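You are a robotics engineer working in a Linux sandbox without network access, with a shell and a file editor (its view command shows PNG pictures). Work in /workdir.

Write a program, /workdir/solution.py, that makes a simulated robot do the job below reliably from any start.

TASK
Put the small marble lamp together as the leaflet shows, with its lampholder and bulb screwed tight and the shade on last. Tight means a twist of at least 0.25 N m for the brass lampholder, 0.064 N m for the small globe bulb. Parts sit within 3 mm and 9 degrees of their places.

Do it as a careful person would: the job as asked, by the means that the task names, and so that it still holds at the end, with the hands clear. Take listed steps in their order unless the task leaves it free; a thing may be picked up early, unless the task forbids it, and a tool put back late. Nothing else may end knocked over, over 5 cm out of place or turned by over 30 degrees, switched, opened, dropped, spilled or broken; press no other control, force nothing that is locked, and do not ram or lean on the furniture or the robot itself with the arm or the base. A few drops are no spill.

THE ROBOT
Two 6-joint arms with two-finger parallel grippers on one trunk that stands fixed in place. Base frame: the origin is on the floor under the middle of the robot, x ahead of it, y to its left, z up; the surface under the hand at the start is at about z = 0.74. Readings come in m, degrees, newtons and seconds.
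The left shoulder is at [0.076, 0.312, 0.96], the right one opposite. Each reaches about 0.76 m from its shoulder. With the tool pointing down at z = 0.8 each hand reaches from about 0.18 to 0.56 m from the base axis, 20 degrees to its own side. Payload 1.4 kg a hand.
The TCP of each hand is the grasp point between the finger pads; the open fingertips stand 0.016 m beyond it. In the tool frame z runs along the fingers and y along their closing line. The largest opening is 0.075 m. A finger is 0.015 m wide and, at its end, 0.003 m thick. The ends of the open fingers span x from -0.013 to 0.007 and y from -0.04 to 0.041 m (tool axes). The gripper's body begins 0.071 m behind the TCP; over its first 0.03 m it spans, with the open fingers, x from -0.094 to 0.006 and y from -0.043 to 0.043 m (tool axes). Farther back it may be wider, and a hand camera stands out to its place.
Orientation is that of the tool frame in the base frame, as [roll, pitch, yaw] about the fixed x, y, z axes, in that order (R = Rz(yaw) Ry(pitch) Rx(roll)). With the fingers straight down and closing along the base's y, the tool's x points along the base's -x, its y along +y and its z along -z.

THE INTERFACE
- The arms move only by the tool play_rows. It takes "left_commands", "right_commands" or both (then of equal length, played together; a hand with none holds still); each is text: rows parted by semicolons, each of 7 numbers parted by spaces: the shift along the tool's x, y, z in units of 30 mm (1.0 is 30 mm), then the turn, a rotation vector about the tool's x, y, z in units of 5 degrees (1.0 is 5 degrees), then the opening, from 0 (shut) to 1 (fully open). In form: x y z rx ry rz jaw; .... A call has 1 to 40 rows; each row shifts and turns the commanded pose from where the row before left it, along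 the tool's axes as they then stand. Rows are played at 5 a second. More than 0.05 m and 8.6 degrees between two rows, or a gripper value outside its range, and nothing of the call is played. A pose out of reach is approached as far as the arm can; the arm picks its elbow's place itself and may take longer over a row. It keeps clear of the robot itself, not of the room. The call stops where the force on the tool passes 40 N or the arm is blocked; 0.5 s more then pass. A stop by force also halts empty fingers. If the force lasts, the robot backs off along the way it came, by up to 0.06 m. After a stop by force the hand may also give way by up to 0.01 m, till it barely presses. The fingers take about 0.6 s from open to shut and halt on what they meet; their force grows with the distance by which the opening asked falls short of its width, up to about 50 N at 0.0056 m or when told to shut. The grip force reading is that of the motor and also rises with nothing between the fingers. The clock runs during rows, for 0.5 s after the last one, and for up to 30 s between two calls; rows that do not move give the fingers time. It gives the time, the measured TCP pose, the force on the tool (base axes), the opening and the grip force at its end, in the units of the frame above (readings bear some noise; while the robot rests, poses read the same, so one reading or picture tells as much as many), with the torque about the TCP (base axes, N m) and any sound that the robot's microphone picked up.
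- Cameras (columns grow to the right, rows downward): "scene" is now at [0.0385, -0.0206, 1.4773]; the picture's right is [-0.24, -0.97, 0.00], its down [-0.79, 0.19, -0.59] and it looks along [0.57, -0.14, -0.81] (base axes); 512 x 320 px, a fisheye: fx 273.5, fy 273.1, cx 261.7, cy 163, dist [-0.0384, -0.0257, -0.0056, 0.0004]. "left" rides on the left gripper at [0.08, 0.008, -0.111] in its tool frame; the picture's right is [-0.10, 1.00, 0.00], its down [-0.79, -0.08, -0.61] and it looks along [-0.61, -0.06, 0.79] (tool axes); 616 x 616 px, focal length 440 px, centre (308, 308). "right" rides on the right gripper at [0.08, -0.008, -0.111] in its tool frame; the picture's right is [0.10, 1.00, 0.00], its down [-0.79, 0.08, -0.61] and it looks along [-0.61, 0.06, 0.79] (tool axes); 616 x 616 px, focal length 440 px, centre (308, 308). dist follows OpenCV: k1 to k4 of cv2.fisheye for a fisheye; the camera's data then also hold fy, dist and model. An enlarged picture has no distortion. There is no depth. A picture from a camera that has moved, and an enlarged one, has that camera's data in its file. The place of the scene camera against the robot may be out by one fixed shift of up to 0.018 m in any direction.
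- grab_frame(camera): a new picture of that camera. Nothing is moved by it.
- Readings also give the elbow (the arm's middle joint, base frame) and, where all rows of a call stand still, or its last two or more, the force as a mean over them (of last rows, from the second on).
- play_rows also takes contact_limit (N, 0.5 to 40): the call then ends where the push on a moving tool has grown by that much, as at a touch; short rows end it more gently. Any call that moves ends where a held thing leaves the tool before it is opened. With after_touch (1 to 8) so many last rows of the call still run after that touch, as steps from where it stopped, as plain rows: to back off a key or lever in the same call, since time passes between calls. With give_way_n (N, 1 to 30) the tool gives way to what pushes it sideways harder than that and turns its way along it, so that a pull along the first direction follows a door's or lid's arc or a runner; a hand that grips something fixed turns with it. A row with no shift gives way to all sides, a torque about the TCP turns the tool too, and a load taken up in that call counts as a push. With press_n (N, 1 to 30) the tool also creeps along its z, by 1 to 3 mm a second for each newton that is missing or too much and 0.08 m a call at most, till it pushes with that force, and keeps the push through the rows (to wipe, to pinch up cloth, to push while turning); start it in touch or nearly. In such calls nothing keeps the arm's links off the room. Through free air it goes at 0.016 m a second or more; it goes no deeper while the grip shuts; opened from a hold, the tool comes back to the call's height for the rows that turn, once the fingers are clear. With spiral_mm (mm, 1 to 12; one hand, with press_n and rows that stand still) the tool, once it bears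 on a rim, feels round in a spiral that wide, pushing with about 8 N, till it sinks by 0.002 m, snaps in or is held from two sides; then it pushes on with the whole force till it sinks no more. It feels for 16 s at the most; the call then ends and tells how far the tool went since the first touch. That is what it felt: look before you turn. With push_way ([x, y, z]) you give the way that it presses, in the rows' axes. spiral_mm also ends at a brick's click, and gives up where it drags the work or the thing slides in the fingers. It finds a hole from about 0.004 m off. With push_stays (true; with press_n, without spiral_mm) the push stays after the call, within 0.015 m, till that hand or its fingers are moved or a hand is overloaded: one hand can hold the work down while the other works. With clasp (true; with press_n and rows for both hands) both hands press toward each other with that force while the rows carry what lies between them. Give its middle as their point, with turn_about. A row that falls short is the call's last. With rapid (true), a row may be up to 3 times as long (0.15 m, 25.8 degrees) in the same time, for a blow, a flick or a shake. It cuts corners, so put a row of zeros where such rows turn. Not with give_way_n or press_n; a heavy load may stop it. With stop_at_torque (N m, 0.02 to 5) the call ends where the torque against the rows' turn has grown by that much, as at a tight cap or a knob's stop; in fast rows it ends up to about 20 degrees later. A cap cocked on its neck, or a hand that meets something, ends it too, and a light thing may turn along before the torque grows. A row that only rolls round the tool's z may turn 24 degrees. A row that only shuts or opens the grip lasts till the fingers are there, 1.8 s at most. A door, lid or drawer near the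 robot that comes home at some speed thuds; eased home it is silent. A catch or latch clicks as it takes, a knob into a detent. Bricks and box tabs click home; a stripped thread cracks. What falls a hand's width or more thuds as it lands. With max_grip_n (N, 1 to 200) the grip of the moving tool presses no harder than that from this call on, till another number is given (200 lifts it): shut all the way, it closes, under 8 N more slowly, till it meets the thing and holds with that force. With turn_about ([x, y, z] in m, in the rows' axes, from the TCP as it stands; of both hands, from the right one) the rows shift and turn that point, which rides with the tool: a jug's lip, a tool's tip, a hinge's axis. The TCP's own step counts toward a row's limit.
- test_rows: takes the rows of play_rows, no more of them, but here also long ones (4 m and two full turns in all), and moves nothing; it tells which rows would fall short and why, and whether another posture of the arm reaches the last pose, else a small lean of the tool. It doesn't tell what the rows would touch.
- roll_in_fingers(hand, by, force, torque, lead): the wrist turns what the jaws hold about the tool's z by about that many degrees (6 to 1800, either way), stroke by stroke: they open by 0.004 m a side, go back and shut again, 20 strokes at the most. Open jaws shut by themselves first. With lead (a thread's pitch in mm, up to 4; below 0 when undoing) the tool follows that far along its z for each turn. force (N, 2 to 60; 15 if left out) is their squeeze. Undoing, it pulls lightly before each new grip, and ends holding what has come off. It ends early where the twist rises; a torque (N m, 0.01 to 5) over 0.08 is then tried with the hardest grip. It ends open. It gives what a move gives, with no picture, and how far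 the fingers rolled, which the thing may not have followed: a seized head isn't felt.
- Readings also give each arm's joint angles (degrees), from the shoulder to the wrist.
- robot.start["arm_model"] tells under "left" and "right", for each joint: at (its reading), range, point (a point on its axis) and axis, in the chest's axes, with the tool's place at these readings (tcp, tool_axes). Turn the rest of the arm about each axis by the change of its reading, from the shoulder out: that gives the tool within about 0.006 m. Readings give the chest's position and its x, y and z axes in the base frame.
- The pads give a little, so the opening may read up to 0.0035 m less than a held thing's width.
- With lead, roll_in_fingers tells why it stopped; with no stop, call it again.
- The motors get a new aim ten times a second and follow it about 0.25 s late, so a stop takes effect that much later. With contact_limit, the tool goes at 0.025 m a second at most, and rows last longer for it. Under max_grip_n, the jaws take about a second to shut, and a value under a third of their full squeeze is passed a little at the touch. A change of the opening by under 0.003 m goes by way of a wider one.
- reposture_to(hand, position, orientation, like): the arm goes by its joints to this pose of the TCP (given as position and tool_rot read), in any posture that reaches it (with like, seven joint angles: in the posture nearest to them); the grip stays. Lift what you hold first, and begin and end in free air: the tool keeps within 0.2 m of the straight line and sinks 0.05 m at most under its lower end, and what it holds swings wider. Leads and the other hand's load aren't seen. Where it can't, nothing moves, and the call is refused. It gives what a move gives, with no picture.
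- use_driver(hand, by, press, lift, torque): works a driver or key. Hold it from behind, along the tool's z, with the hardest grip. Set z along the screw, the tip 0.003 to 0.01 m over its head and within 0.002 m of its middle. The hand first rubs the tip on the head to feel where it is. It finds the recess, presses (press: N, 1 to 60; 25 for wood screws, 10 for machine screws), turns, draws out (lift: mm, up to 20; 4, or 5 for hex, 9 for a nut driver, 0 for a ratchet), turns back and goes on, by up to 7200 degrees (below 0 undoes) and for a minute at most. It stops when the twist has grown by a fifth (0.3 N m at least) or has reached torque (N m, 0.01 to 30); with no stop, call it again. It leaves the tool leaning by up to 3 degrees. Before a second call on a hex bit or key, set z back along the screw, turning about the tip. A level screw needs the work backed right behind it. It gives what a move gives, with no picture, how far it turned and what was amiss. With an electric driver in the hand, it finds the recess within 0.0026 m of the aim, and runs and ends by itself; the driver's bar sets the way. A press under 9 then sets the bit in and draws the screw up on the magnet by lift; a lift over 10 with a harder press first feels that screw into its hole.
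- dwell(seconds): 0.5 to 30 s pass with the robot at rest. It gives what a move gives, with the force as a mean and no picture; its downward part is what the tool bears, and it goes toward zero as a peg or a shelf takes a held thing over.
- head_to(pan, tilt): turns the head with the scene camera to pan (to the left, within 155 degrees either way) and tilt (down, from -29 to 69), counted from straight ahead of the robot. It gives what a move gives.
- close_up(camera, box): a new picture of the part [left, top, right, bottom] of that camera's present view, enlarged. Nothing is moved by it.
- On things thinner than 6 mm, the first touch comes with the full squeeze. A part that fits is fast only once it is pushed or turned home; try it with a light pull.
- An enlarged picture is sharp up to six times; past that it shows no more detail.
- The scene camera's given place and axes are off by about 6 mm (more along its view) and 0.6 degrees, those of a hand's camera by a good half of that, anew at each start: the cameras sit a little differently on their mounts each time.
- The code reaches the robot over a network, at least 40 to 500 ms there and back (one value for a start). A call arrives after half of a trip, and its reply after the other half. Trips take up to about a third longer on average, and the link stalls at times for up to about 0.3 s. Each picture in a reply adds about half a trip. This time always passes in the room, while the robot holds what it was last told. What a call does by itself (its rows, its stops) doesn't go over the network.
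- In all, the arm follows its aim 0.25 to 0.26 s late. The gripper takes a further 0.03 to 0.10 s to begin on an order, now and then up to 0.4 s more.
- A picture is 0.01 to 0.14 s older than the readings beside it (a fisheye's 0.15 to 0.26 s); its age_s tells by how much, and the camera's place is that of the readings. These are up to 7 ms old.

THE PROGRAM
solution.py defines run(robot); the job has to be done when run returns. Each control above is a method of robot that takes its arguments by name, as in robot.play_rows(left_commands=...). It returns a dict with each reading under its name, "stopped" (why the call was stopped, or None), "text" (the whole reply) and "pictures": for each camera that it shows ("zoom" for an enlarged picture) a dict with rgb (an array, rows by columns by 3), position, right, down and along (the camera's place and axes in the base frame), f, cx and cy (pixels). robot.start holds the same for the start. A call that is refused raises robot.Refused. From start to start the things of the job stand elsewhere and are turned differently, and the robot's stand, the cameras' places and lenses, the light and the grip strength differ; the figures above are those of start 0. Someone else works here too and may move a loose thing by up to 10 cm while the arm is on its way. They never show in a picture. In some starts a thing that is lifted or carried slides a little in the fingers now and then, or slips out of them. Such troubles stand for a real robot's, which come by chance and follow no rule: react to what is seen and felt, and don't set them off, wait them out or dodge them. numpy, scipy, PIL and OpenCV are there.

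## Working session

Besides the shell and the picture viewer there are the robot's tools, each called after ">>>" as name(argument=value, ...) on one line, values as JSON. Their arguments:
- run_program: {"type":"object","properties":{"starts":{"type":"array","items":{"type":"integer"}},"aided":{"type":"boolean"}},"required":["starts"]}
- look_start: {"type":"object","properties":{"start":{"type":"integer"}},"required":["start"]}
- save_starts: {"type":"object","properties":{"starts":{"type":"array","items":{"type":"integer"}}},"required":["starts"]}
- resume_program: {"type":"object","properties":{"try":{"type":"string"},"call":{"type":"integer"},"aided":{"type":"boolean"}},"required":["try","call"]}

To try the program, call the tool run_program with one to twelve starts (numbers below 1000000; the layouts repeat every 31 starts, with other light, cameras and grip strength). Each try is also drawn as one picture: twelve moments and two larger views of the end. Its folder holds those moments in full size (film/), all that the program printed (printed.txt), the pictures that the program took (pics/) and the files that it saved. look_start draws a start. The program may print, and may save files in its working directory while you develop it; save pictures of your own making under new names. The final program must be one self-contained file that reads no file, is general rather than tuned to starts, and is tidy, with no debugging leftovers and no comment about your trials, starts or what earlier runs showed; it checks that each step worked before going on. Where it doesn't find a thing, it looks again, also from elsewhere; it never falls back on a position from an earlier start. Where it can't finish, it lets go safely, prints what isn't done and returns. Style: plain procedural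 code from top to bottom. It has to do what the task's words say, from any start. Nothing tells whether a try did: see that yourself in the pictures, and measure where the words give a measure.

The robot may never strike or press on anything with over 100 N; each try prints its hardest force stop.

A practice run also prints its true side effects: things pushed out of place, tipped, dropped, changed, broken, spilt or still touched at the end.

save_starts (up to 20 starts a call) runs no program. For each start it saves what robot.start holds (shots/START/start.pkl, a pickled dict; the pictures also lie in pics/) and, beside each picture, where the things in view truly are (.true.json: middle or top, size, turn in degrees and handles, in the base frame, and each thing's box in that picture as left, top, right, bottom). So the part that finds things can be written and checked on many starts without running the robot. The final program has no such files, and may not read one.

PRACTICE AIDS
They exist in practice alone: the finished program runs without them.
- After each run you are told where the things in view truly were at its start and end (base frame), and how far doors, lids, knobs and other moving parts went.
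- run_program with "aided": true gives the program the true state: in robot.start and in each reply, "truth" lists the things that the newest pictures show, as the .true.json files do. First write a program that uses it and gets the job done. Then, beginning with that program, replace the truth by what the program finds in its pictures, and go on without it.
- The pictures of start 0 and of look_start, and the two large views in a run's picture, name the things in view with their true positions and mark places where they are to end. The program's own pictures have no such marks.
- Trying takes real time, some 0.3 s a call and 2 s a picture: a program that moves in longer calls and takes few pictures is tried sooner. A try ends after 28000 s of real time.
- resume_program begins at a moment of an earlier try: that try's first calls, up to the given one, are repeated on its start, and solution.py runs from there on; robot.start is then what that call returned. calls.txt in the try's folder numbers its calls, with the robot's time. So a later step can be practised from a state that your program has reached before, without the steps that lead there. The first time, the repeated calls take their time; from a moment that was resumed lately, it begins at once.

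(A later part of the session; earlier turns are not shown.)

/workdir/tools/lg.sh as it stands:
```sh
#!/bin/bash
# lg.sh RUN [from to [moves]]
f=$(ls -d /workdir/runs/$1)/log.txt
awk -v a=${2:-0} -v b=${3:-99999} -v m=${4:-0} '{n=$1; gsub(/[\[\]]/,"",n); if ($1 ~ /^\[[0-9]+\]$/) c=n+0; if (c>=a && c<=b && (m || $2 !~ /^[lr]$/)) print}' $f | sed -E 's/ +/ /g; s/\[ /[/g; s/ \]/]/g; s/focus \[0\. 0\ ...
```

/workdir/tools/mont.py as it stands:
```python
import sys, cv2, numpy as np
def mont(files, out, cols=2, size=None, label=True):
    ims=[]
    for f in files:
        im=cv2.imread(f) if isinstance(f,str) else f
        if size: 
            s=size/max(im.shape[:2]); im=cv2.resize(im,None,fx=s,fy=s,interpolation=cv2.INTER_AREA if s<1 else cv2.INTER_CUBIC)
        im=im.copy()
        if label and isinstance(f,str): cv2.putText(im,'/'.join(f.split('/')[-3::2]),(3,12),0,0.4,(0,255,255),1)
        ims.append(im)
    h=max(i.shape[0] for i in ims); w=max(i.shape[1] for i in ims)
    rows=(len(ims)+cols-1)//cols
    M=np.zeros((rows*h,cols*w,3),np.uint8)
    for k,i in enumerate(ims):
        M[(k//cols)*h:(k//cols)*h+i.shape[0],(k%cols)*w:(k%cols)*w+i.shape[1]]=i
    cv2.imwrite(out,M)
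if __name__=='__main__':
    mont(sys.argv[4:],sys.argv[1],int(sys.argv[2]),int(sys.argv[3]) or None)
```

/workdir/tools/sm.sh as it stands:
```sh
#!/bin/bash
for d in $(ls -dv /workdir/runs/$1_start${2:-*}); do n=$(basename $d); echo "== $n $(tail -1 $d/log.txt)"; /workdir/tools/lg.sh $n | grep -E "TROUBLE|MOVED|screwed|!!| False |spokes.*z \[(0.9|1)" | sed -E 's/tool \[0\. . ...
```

```bash
cd /workdir; wc -l solution.py; for s in 4 9 13 15; do echo == $s; tools/lg.sh 037_start$s | grep -E "DROP|LOST|LINED|TROUBLE|MOVED|!!| False " | sed -E 's/tool \[.*TRUE/TRUE/; s/; the commanded.*//; s/assemble fit_part //; s/diff.*//; s/yaw [-0-9.]+ lean//' | awk '{k=$2 $3 $4 $5; if (k!=p) print; p=k}' | cut -c1-140; done
```

```text
1826 solution.py
== 4
[45] DROP flared [342.6 -234.7 866.5]  0.4 r 0.15
[46] !! play_rows None heard: thud
[50] ** MOVED flared marble block [0.349 -0.234 0.765] -70.0 0
[50] ** MOVED small linen lampshade [0.508 -0.31 0.785] -45.0 0
[61] ** MOVED flared marble block [0.298 -0.29 0.765] -65.0 0
[61] look left flared False [flared 0.03/163] TRUE yaw -65.0 tilt 0 z [0.74 0.79] 
[63] TROUBLE the flared isnt where it should be [take check_look]
[90] LINED UP 0 TRUE yaw 90.0 tilt 1 z [0.936 0.987] 
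[104] ** MOVED flared marble block [0.306 -0.316 0.765] 75.0 0
[129] DROP taper [412.8 -57.6 913.8]  0.5 r 0.07
[130] !! play_rows None heard: thud
[144] look left taper False [taper 0.02/133] TRUE yaw 69.0 tilt 0 z [0.764 0.824] 
[146] TROUBLE the taper isnt where it should be [take check_look]
[159] look left taper False [taper 0.02/135] TRUE yaw 69.0 tilt 0 z [0.764 0.824] 
[161] TROUBLE the taper isnt where it should be [take check_look]
[176] TROUBLE no hand can take the taper [take]
[176] LOST taper
[197] DROP band [302.4 -16.2 942.8]  0.5 r 0.09
[204] ** MOVED brass band [0.299 0.011 0.742] 90.0 180
[236] LINED UP 0 TRUE yaw 0.0 tilt 1 z [0.937 0.942] 
[255] ** MOVED brass band [0.272 0.33 0.742] -15.0 0
[280] DROP flared [430. -113.2 914.3]  0.0 r 0.08
[281] !! play_rows None heard: thud
[285] ** MOVED flared marble block [0.478 -0.173 0.761] 156.0 82
[337] LINED UP 82 TRUE yaw -90.0 tilt 0 z [0.938 0.989] 
[353] ** MOVED flared marble block [0.346 -0.275 0.761] 75.0 82
[377] DROP holder [320. -164.8 916.9]  0.6 r 0.08
[378] !! play_rows None heard: thud
[383] ** MOVED brass lampholder [0.398 -0.179 0.759] 61.0 180
[490] TROUBLE no hand can bring the holder to the lamp [assemble fit_part]
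[542] ** MOVED brass lampholder [0.553 0.321 0.759] -120.0 180
[617] TROUBLE no hand can bring the holder to the lamp [assemble fit_part]
[646] ** MOVED brass lampholder [0.353 0.077 0.759] -73.0 180
[663] TROUBLE the holder isnt in sight [take]
[663] LOST holder
== 9
[44] DROP holder [553.4 -47.2 909.5]  0.5 r 0.11
[45] !! play_rows None heard: thud
[50] ** MOVED brass lampholder [0.56 -0.046 0.759] -84.0 0
[78] LINED UP 0 TRUE yaw -54.0 tilt 0 z [0.937 0.976] 
[93] ** MOVED brass lampholder [0.281 -0.158 0.759] -55.0 0
[114] DROP bulb [448.5 2.3 953.6]  0.4 r 0.03
[115] !! play_rows None heard: thud
[136] TROUBLE the bulb isnt in sight [take]
[182] TROUBLE no hand can take the bulb [take]
[182] LOST bulb
[204] DROP taper [359.5 -95.8 877.7]  0.1 r 0.12
[205] !! play_rows None heard: thud
[210] ** MOVED tall marble taper [0.254 0.017 0.762] -98.0 98
[265] LINED UP 97.6 TRUE yaw -90.0 tilt 0 z [0.938 0.998] 
[281] ** MOVED tall marble taper [0.28 -0.277 0.762] 15.0 98
[301] !! play_rows None right hand out of reach approached as far as the arm can: row 27 row 27: joint 4 at its end 1 is at the shoulder; sh
[301] NO DROP the right arm stopped: out of reach
[302] !! play_rows None right hand out of reach approached as far as the arm can: row 1 row 1: joint 4 at its end 1 is at the shoulder; shor
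 travelw arm T; log"DROP" arm["held"]["kind"] fmtarm["held"]["T"] f"r {r:.2f}"
 except RuntimeError as e: log"NO DROP" e; back_offw; surveyw; empty_handsw; continue
== 13
[49] DROP bulb [492.8 -218. 845.6]  1.0 r 0.18
[50] !! play_rows None heard: thud
[54] ** MOVED small globe bulb [0.474 -0.142 0.756] -92.0 71
[80] look right foot False [bulb 0.27/138 0.64/46] tool [0. 0. 0. 0. 0. 0.] 
[83] TROUBLE the foot or the held part isnt where it should be [line_up check_look]
[97] ** MOVED small globe bulb [0.271 -0.155 0.789] -158.0 72
[98] look right bulb False [bulb 0.42/137 0.43/21] TRUE yaw -158.0 tilt 72 z [0.753 0.824] 
[111] ** MOVED small globe bulb [0.272 -0.157 0.756] -157.0 72
[129] LINED UP 71.4 TRUE yaw -117.0 tilt 1 z [0.959 1.024] 
[147] ** MOVED small globe bulb [0.394 0.17 0.772] -177.0 0
[168] DROP flared [414.9 -123.4 900.7]  1.0 r 0.10
[169] !! play_rows None heard: thud
[173] ** MOVED flared marble block [0.381 -0.12 0.761] -90.0 82
[227] LINED UP 82 TRUE yaw -180.0 tilt 0 z [0.937 0.987] 
[243] ** MOVED flared marble block [0.276 -0.07 0.765] 165.0 0
[263] DROP green [433.4 12.1 962.3]  0.4 r 0.06
[264] !! play_rows None heard: thud
[300] LINED UP 0 TRUE yaw 90.0 tilt 1 z [0.938 0.953] 
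[315] ** MOVED green marble block [0.273 0.165 0.747] 75.0 0
[337] DROP taper [395.5 -93.4 909.1]  0.2 r 0.08
[338] !! play_rows None heard: thud
[353] look right taper False [taper 0.02/136] TRUE yaw -150.0 tilt 0 z [0.764 0.824] 
[355] TROUBLE the taper isnt where it should be [take check_look]
[368] look right taper False [taper 0.00/136] TRUE yaw -150.0 tilt 0 z [0.764 0.824] 
[370] TROUBLE the taper isnt where it should be [take check_look]
[390] look right taper False [taper 0.18/147] tool [-0. -0. 0. 0. 0. 0.] 
[392] TROUBLE the taper isnt where it should be [take check_look]
[392] LOST taper
[416] DROP bulb [449.3 -3.4 948.4]  0.8 r 0.03
[417] !! play_rows None heard: thud
[421] ** MOVED small globe bulb [0.418 -0.029 0.794] 117.0 154
[438] TROUBLE the bulb isnt in sight [take]
[486] LOST bulb
== 15
[46] DROP bulb [516.8 -83.4 861.1]  0.1 r 0.16
[47] !! play_rows None heard: thud
[51] ** MOVED small globe bulb [0.5 -0.099 0.772] 180.0 0
[81] LINED UP 0 TRUE yaw -104.0 tilt 1 z [0.96 1.025] 
[97] ** MOVED small globe bulb [0.5 -0.135 0.772] -135.0 0
[117] DROP bulb [406.8 25.7 933.8]  0.7 r 0.05
[118] !! play_rows None heard: thud
[132] look left bulb False [bulb 0.09/69] tool [-0. 0. 0. 0. 0. 0.] 
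[134] TROUBLE the bulb isnt where it should be [take check_look]
[147] look left bulb False [bulb 0.10/66] tool [0. -0. 0. 0. 0. 0.] 
[149] TROUBLE the bulb isnt where it should be [take check_look]
[179] LOST bulb
[200] DROP green [307.9 28.1 946.5]  0.3 r 0.08
[201] !! play_rows None heard: thud
[242] LINED UP 0 TRUE yaw 180.0 tilt 0 z [0.936 0.95] 
[259] ** MOVED green marble block [0.503 -0.061 0.747] 179.0 0
[279] DROP flared [331.8 93.8 892.3]  0.6 r 0.11
[280] !! play_rows None heard: thud
[285] ** MOVED flared marble block [0.321 0.08 0.765] 108.0 0
[314] LINED UP 0 TRUE yaw 89.0 tilt 1 z [0.936 0.986] 
[328] ** MOVED flared marble block [0.262 0.147 0.765] 89.0 0
[350] DROP taper [393.8 35.9 914.3]  0.1 r 0.06
[351] !! play_rows None heard: thud thud
[355] ** MOVED tall marble taper [0.405 0.127 0.768] -129.0 100
[355] ** MOVED brass band [0.444 0.184 0.757] -113.0 0
[355] ** MOVED small globe bulb [0.553 -0.079 0.756] -142.0 72
[366] look right taper False [taper 0.14/182] TRUE yaw -129.0 tilt 100 z [0.73 0.806] 
[368] TROUBLE the taper isnt where it should be [take check_look]
[382] look right taper False [taper 0.12/168] TRUE yaw -129.0 tilt 100 z [0.73 0.806] 
[384] TROUBLE the taper isnt where it should be [take check_look]
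[401] look left taper False [taper 0.16/137] TRUE yaw -129.0 tilt 100 z [0.73 0.806] 
[403] TROUBLE the taper isnt where it should be [take check_look]
[403] LOST taper
[425] DROP holder [279. -129.8 886.2]  0.2 r 0.14
[426] !! play_rows None heard: thud
[431] ** MOVED brass lampholder [0.265 -0.145 0.759] 4.0 0
[456] LINED UP 0 TRUE yaw 4.0 tilt 0 z [0.936 0.974] 
[473] ** MOVED brass lampholder [0.256 -0.214 0.759] -27.0 0
```

```bash
cd /workdir; tools/lg.sh 037_start4 385 495 | grep -vE "^\[[0-9]+\] (leaf|foot|shade|tray|band|ring|green|bulb|flared|taper)" | cut -c1-210 | head -24; tools/lg.sh 037_start9 299 303 1 | cut -c1-330 | head; python3 tools/mont.py v/a.png 2 800 runs/037_start13/o0080_look.jpg runs/037_start13/o0098_look.jpg runs/037_start15/o0366_look.jpg runs/037_start15/o036?_survey.jpg
```

```text
[391] spokes 43.0 -> 43.0 TRUE yaw -45.0 tilt 0 z [0.74 0.83] diff [6.9 -4.4 0.]
[391] survey [2.3 1. -13.8 0.2 0.1 0.]
[391] holder [403. -183.4 778.] yaw -0.0 lean 180.0 0.60 TRUE yaw 61.0 tilt 180 z [0.74 0.778] diff [5. -4.4 0.]
[391] ==== step 7 holder
[393] look right holder True [holder 0.85/233] tool [-0.4 -0.3 -0.2 0.1 0.2 -0.] focus [-0.9 1.2 0.2 0.2] TRUE yaw 61.0 tilt 180 z [0.74 0.778] diff [4.1 -3.2 0.2]
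[399] look right holder True [holder 0.92/223] tool [-0.3 -0.4 0.2 -0.1 0. 0.1] focus [0.2 -0.4 0. -0.2] TRUE yaw 61.0 tilt 180 z [0.74 0.778] diff [4.3 -3.6 0.2]
[406] look right holder True [holder 0.78/200 0.00/0] tool [-0.1 -0.2 -0.5 0.1 -0.3 -0.] focus [0.3 0.4 -0.3 0.1] TRUE yaw 1.0 tilt 179 z [0.775 0.814] diff [3.2 -3.4 0.3]
[406] held [353.3 82.5 813.3] yaw -59.8 lean 179.5 in hand [-0.5 0.3 0. -0.2 1.3 0.] to lamp [-4.2 166.6 73.3] TRUE yaw 1.0 tilt 179 z [0.775 0.814] diff [3.2 -3.4 0.3]
[423] look left holder True [holder 0.86/238] tool [1.2 0. 0.1 0.1 -0.5 0.1] focus [-1.2 1. 0.1 0.1] TRUE yaw 1.0 tilt 179 z [0.775 0.814] diff [5. 1.4 -34.9]
[429] look left holder True [holder 0.80/197] tool [-0.2 -0.7 -0.2 -0.1 -0.1 0.] focus [0.1 0.3 0. 0.2] TRUE yaw 1.0 tilt 179 z [0.775 0.814] diff [5.1 1.7 -34.9]
[437] look left holder True [holder 0.80/188 0.59/42] tool [1.4 -1.7 0.9 -0. -0.1 -0.2] focus [0.1 -2.4 0.3 -0.6] TRUE yaw -74.0 tilt 180 z [0.774 0.812] diff [3.4 -1.7 0.1]
[437] held [551.6 317.1 812.1] yaw -135.4 lean 179.0 in hand [0.8 -1.2 -0.3 0. 1. 0.5] to lamp [195. 400.4 72.1] TRUE yaw -74.0 tilt 180 z [0.774 0.812] diff [3.4 -1.7 0.1]
[449] ** MOVED brass lampholder [0.549 0.322 0.759] -74.0 180
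[449] look left holder True [holder 0.89/234] tool [0.2 0.5 -0. 0.1 0.1 0.] focus [-0.2 -0.5 -0. -0.1] TRUE yaw -74.0 tilt 180 z [0.74 0.778] diff [2.8 -2. 0.]
[456] look left holder True [holder 0.85/198] tool [-0.1 -0. 0.2 -0.1 -0.2 -0.] focus [0.3 0.1 -0. 0.1] TRUE yaw -74.0 tilt 180 z [0.74 0.778] diff [3.1 -1.9 -0.]
[467] look left holder True [holder 0.78/192 0.63/44] tool [0.6 -0.7 0.2 -0. -0. -0.1] focus [0.9 -0.7 -0.1 0.1] TRUE yaw -104.0 tilt 179 z [0.773 0.812] diff [3.1 -1.4 0.6]
[467] held [552.2 318.4 811.6] yaw -165.0 lean 179.4 in hand [0.3 0.2 -0. -0.2 1. 0.] to lamp [195.6 401.8 71.6] TRUE yaw -104.0 tilt 179 z [0.773 0.812] diff [3.1 -1.4 0.6]
[479] look left holder True [holder 0.91/229] tool [0.2 0.8 -0.4 -0. 0.1 0.] focus [-0.2 -1.1 0. 0.] TRUE yaw -104.0 tilt 180 z [0.74 0.778] diff [2.2 -1.4 0.]
[485] look left holder True [holder 0.84/195] tool [-0.1 -0.3 0.4 -0.1 -0.1 -0.] focus [0.2 0.5 -0. 0.2] TRUE yaw -104.0 tilt 180 z [0.74 0.778] diff [2.4 -0.9 -0.]
[490] TROUBLE no hand can bring the holder to the lamp [assemble fit_part]
[299] r t577 n2 true [276.5 -278. 768.3] yaw 14.8 lag [-0.4 0.9 0.8 0. 0.1 0.1] F [-0.1 0.6 0.3] T [-0.06 -0.03 0.07] Tz -0.02 o 44.7 g 45.3 {max_grip_n: 50}
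[300] r t578 n3 true [276.5 -278.6 805.1] yaw 14.7 lag [-0.7 -0.6 -2.4 -0.1 0.3 -0.1] F [-0.5 -0.5 -1.1] T [0.02 0.06 -0.04] Tz -0.03 o 44.7 g 44.9 
[301] !! play_rows None right hand out of reach approached as far as the arm can: row 27 row 27: joint 4 at its end 1 is at the shoulder; short by 0.004 m and 4.0 degrees
[301] r t585 n32 true [302.3 -130.2 899.] yaw 2.4 lag [0. 0. 0. 0. 0. 0.] F [-0. -0. 2.7] T [0. 0. -0.] Tz -0.01 o 44.7 g 45.2 
[301] NO DROP the right arm stopped: out of reach
[302] !! play_rows None right hand out of reach approached as far as the arm can: row 1 row 1: joint 4 at its end 1 is at the shoulder; short by 0.009 m and 1.0 degrees
[302] r t586 n52 true [301.5 -130.2 899.1] yaw 2.4 lag [0. 0. 0. 0. 0. 0.] F [-0. -0. 2.7] T [0. 0. -0.] Tz 0.01 o 44.7 g 45.0 
[302] Traceback most recent call last:
 File "solution.py" line 1815 in run
 try: dropw
```

View /workdir/v/a.png

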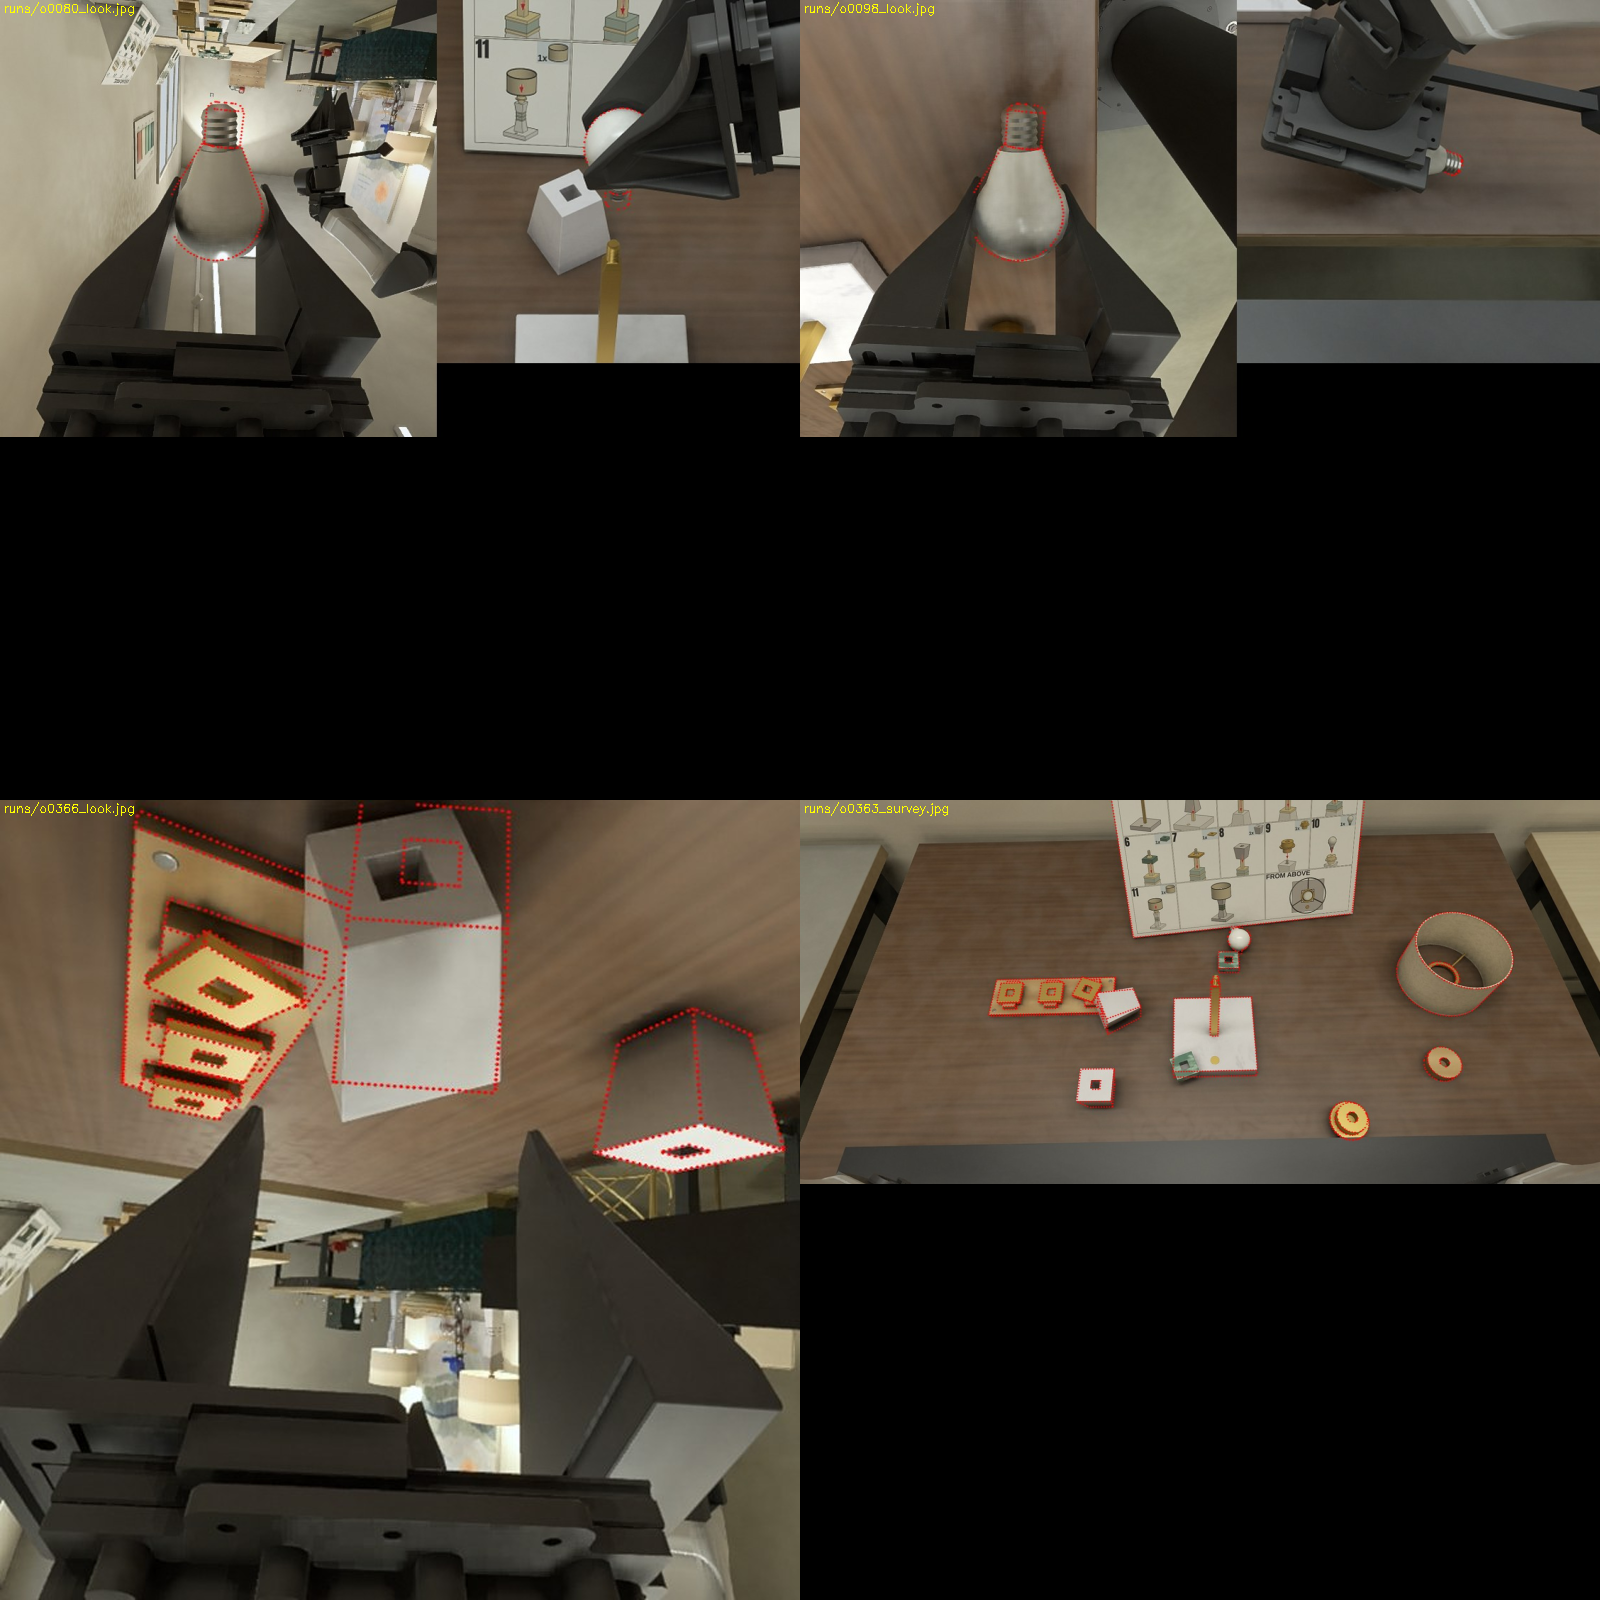

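```bash
cd /workdir && ls src tools && wc -l src/*.py && cat src/10_base.py src/15_parts.py src/20_shapes.py
```

```text
src:
10_base.py
15_parts.py
20_shapes.py
30_vision.py
35_find.py
40_arm.py
50_motion.py
60_look.py
70_plan.py
80_job.py
90_debug.py
x0.py
x1.py
x2.py
x3.py
x4.py
x5.py
x6.py
x7.py
x8.py
x9.py

tools:
build.sh
calib.py
calib2.py
e.py
e1.py
e2.py
ed.py
f.sh
fing.py
fing2.py
kin0.py
lg.sh
mont.py
off.py
rubs.py
selfc.py
shapefit.py
sm.sh
surv.py
t1.py
t10.py
t11.py
t12.py
t13.py
t14.py
t15.py
t16.py
t2.py
t3.py
t4.py
t5.py
t6.py
t7.py
t8.py
t9.py
ws.py
ws2.py
    84 src/10_base.py
    48 src/15_parts.py
    75 src/20_shapes.py
   203 src/30_vision.py
   155 src/35_find.py
   145 src/40_arm.py
   259 src/50_motion.py
   288 src/60_look.py
   123 src/70_plan.py
   284 src/80_job.py
   126 src/90_debug.py
    53 src/x0.py
   169 src/x1.py
    32 src/x2.py
    30 src/x3.py
    24 src/x4.py
    30 src/x5.py
    22 src/x6.py
    11 src/x7.py
    14 src/x8.py
    36 src/x9.py
  2211 total
"""Put the small marble lamp together with two soft arms, guided by model fits in the cameras' pictures.

Poses are 4 x 4 matrices in metres. A twist is [shift, rotation vector] about a given point.
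The origin of a part is the middle of its underside.
"""
from itertools import product

import cv2
import numpy as np
from scipy.spatial import ConvexHull
from scipy.spatial.transform import Rotation

MM = 0.001
DEG = np.pi / 180
TABLE = 0.74
UP = np.array([0.0, 0.0, 1.0])
HANDS = ("left", "right")
SIDE = {"left": 1, "right": -1}
OTHER = {"left": "right", "right": "left"}


# ---------------------------------------------------------------- poses

def rot(vector):
    return cv2.Rodrigues(np.asarray(vector, float))[0]


def rotvec(R):
    return Rotation.from_matrix(R).as_rotvec()


def pose(p=(0, 0, 0), R=np.eye(3)):
    T = np.eye(4)
    T[:3, :3], T[:3, 3] = R, p
    return T


def upright(p, yaw=0.0):
    return pose(p, rot(UP * yaw))


def inv(T):
    return pose(-T[:3, :3].T @ T[:3, 3], T[:3, :3].T)


def apply(T, points):
    return np.asarray(points, float) @ T[:3, :3].T + T[:3, 3]


def raised(T, height):
    return pose(UP * height) @ T


def twisted(T, twist, about):
    R = rot(twist[3:])
    return pose(about + twist[:3] - R @ about, R) @ T


def twist_between(A, B, about):
    """The twist that takes pose A to pose B."""
    D = B @ inv(A)
    return np.r_[apply(D, about) - about, rotvec(D[:3, :3])]


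def yaw_of(T):
    return np.arctan2(-T[0, 1], T[1, 1])


def lean_of(T):
    return np.arccos(np.clip(T[2, 2], -1, 1))


def wrap(angle, period=2 * np.pi):
    return (angle + period / 2) % period - period / 2


def unit(v):
    return v / (np.linalg.norm(v, axis=-1, keepdims=True) + 1e-12)


def tool_axes(yaw, slant):
    """Fingers closing level, pointing toward the heading yaw, slanted away from straight down."""
    return rot(UP * yaw) @ np.diag([-1.0, 1.0, -1.0]) @ rot([0, -slant, 0])


# ---------------------------------------------------------------- the lamp

ORDER = ["taper", "band", "green", "band", "green", "band", "flared", "holder", "bulb", "shade"]
EXTRAS = ["leaflet", "foot", "tray", "ring"]

# Heights over the table at which each part's underside ends up, and at which it first meets the lamp.
ROD_TOP = 0.191
SEAT = np.array([24, 84, 89, 103, 108, 122, 127, 177, 199, 193]) * MM
ENTRY = [ROD_TOP] * 8 + [0.215, 0.263]

# The turn that leaves a part the same and how far it tends to pivot between the fingers (degrees);
# its weight and the force to grip it with (newtons).
PARTS = {kind: dict(zip(("alike", "pivot", "weight", "force"), row)) for kind, row in {
    "taper": (90, 3.0, 2.8, 50),
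    "band": (90, 0.8, 0.5, 30),
    "green": (90, 2.0, 0.4, 30),
    "flared": (90, 3.0, 2.2, 50),
    "holder": (15, 3.0, 1.5, 35),
    "bulb": (15, 0.3, 0.2, 20),
    "shade": (120, 3.0, 0.6, 25),
}.items()}

# How to hold a part that rests at a certain tilt (millimetres, degrees). The hand stops to look at the hover
# height, then lays a point of the tool (pad) on a point of the part (spot), at one of the slants against the part.
TIP, PAD = (6, 0, 16), (-2, 0, 7)
HOLDS = [dict(zip(("kind", "tilt", "width", "hover", "pad", "spot", "slants"), row)) for row in [
    ("taper", 0, 40, 45, TIP, (0, 0, 46), (-40, 75)),
    ("taper", 97.6, 45, 65, PAD, (0, 0, 35), (-150, 150)),
    ("band", 0, 38, 40, TIP, (-2, 0, -3.5), (0, 75)),
    ("green", 0, 36, 40, (0, 0, 12), (2, 0, 10), (-40, 75)),
    ("green", 90, 36, 50, (0, 0, 11), (0, 0, 7), (-150, 150)),
    ("flared", 0, 50, 45, PAD, (2, 0, 48), (-40, 75)),
    ("flared", 82, 47, 65, PAD, (0, 0, 32), (-150, 150)),
    ("flared", 180, 45, 65, PAD, (0, 0, 24), (80, 280)),
    ("holder", 0, 42, 42, (-1, 0, 11), (1.5, 0, 33.5), (-40, 75)),
    ("holder", 56.7, 42, 60, (-1, 0, 11), (0, 0, 33.5), (-40, 75)),
    ("holder", 112, 56, 65, PAD, (0, 0, 20.5), (80, 280)),
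    ("holder", 180, 56, 60, PAD, (0, 0, 20.5), (80, 280)),
    ("bulb", 0, 40, 52, (-1, 0, 5), (0, 0, 44), (-40, 75)),
    ("bulb", 71.4, 40, 52, (-1, 0, 5), (0, 0, 44), (-130, 130)),
    ("shade", 0, 3, 52, (-10, 0, -10), (0, 74, 98), (0, 75)),
]]

# Length and pitch of the threads, and the twist (N m, beyond that of running free) at which they are left.
THREADS = {"holder": {"length": 5.5 * MM, "pitch": 1.25 * MM, "tight": 0.31},
           "bulb": {"length": 8.7 * MM, "pitch": 2.8 * MM, "tight": 0.14}}



# ---------------------------------------------------------------- shapes (given in millimetres)

def solid(points_mm, seen=True, hides=True):
    """A convex piece: its face planes, and its edges with the normals of the two faces at each."""
    points = np.asarray(points_mm, float) * MM
    hull = ConvexHull(points)
    normals = hull.equations[:, :3]
    edges = [[*points[np.delete(hull.simplices[i], k)], normals[i], normals[j]]
             for i, around in enumerate(hull.neighbors) for k, j in enumerate(around)
             if seen and i < j and normals[i] @ normals[j] < 0.99999]
    middle = (points.min(0) + points.max(0)) / 2
    return {"points": points, "planes": np.unique(hull.equations.round(7), axis=0), "hides": hides,
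            "edges": np.array(edges).reshape(-1, 4, 3), "middle": middle,
            "radius": np.linalg.norm(points - middle, axis=1).max()}


def square(*levels, **kind):
    """A piece of square section from (width, height) levels."""
    return solid([(a * w / 2, b * w / 2, z) for w, z in levels for a in (-1, 1) for b in (-1, 1)], **kind)


def turned(*levels, **kind):
    """A round piece from (diameter, height) levels."""
    angles = np.arange(32) * np.pi / 16
    return solid([(d / 2 * np.cos(a), d / 2 * np.sin(a), z) for d, z in levels for a in angles], **kind)


def box(xs, ys, zs, **kind):
    return solid([(x, y, z) for x in xs for y in ys for z in zs], **kind)


def mark(section, width, z):
    """The outline of a hole or ring on a level face."""
    return section((width, z), (width - 0.1, z + 0.01), hides=False)


def wire(*points_mm):
    """A line that shows from every side."""
    points = np.asarray(points_mm, float) * MM
    return {"points": points, "hides": False, "edges": np.array([[a, b, UP, -UP] for a, b in zip(points, points[1:])])}


def lifted(shape, height):
    return [solid((piece["points"] + UP * height) / MM, len(piece["edges"]) > 0, piece["hides"]) for piece in shape]


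def block(below, above, height):
    return [square((below, 0), (above, height)), mark(square, 13.3, height), mark(square, 13.3, -0.01)]


def shade_shape():
    wall = [solid([(r * np.cos(a), r * np.sin(a), z) for a in (k * np.pi / 8 - 0.02, (k + 1) * np.pi / 8 + 0.02)
                   for r in (72, 74.5) for z in (0, 89)], seen=False) for k in range(16)]
    return wall + [turned((150, 0), (150, 90), hides=False), mark(turned, 58, 9), mark(turned, 47, 9)]


SHAPES = {
    "foot": [square((130, 0), (130, 24)), square((12, 24), (12, 172), (9, 176)), turned((7.8, 176), (7.8, 190))],
    "taper": block(52, 36, 60),
    "band": block(38, 38, 5),
    "green": block(36, 36, 14),
    "flared": block(36, 50, 50),
    "holder": [turned((31, 0), (31, 19)), turned((56, 19), (56, 22)), turned((43, 22), (43, 38)),
               mark(turned, 15.3, 38)],
    "bulb": [turned((10, 0), (14, 2), (14, 15)),
             turned((15, 15), *[(40 * np.cos(a * DEG), 44 + 20 * np.sin(a * DEG)) for a in range(-24, 89, 14)])],
    "shade": shade_shape(),
    "ring": [turned((52, 0), (52, 15)), mark(turned, 15, 15)],
    "tray": [box((-35, 35), (-105, 105), (0, 5))] + [box((-25, 25), (y - 11, y + 11), (5, 15)) for y in (-70, 0, 70)],
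    "leaflet": [solid([(x, y, z) for y in (-210, 210) for x, z in ((-96, 2), (40, 265), (96, 0))])],
}
DOT = [(-45, 0, 24.5)]
SPOKES = [(r * np.cos(a), r * np.sin(a), 7.5) for a in np.arange(3) * 120 * DEG for r in range(33, 73)]
```

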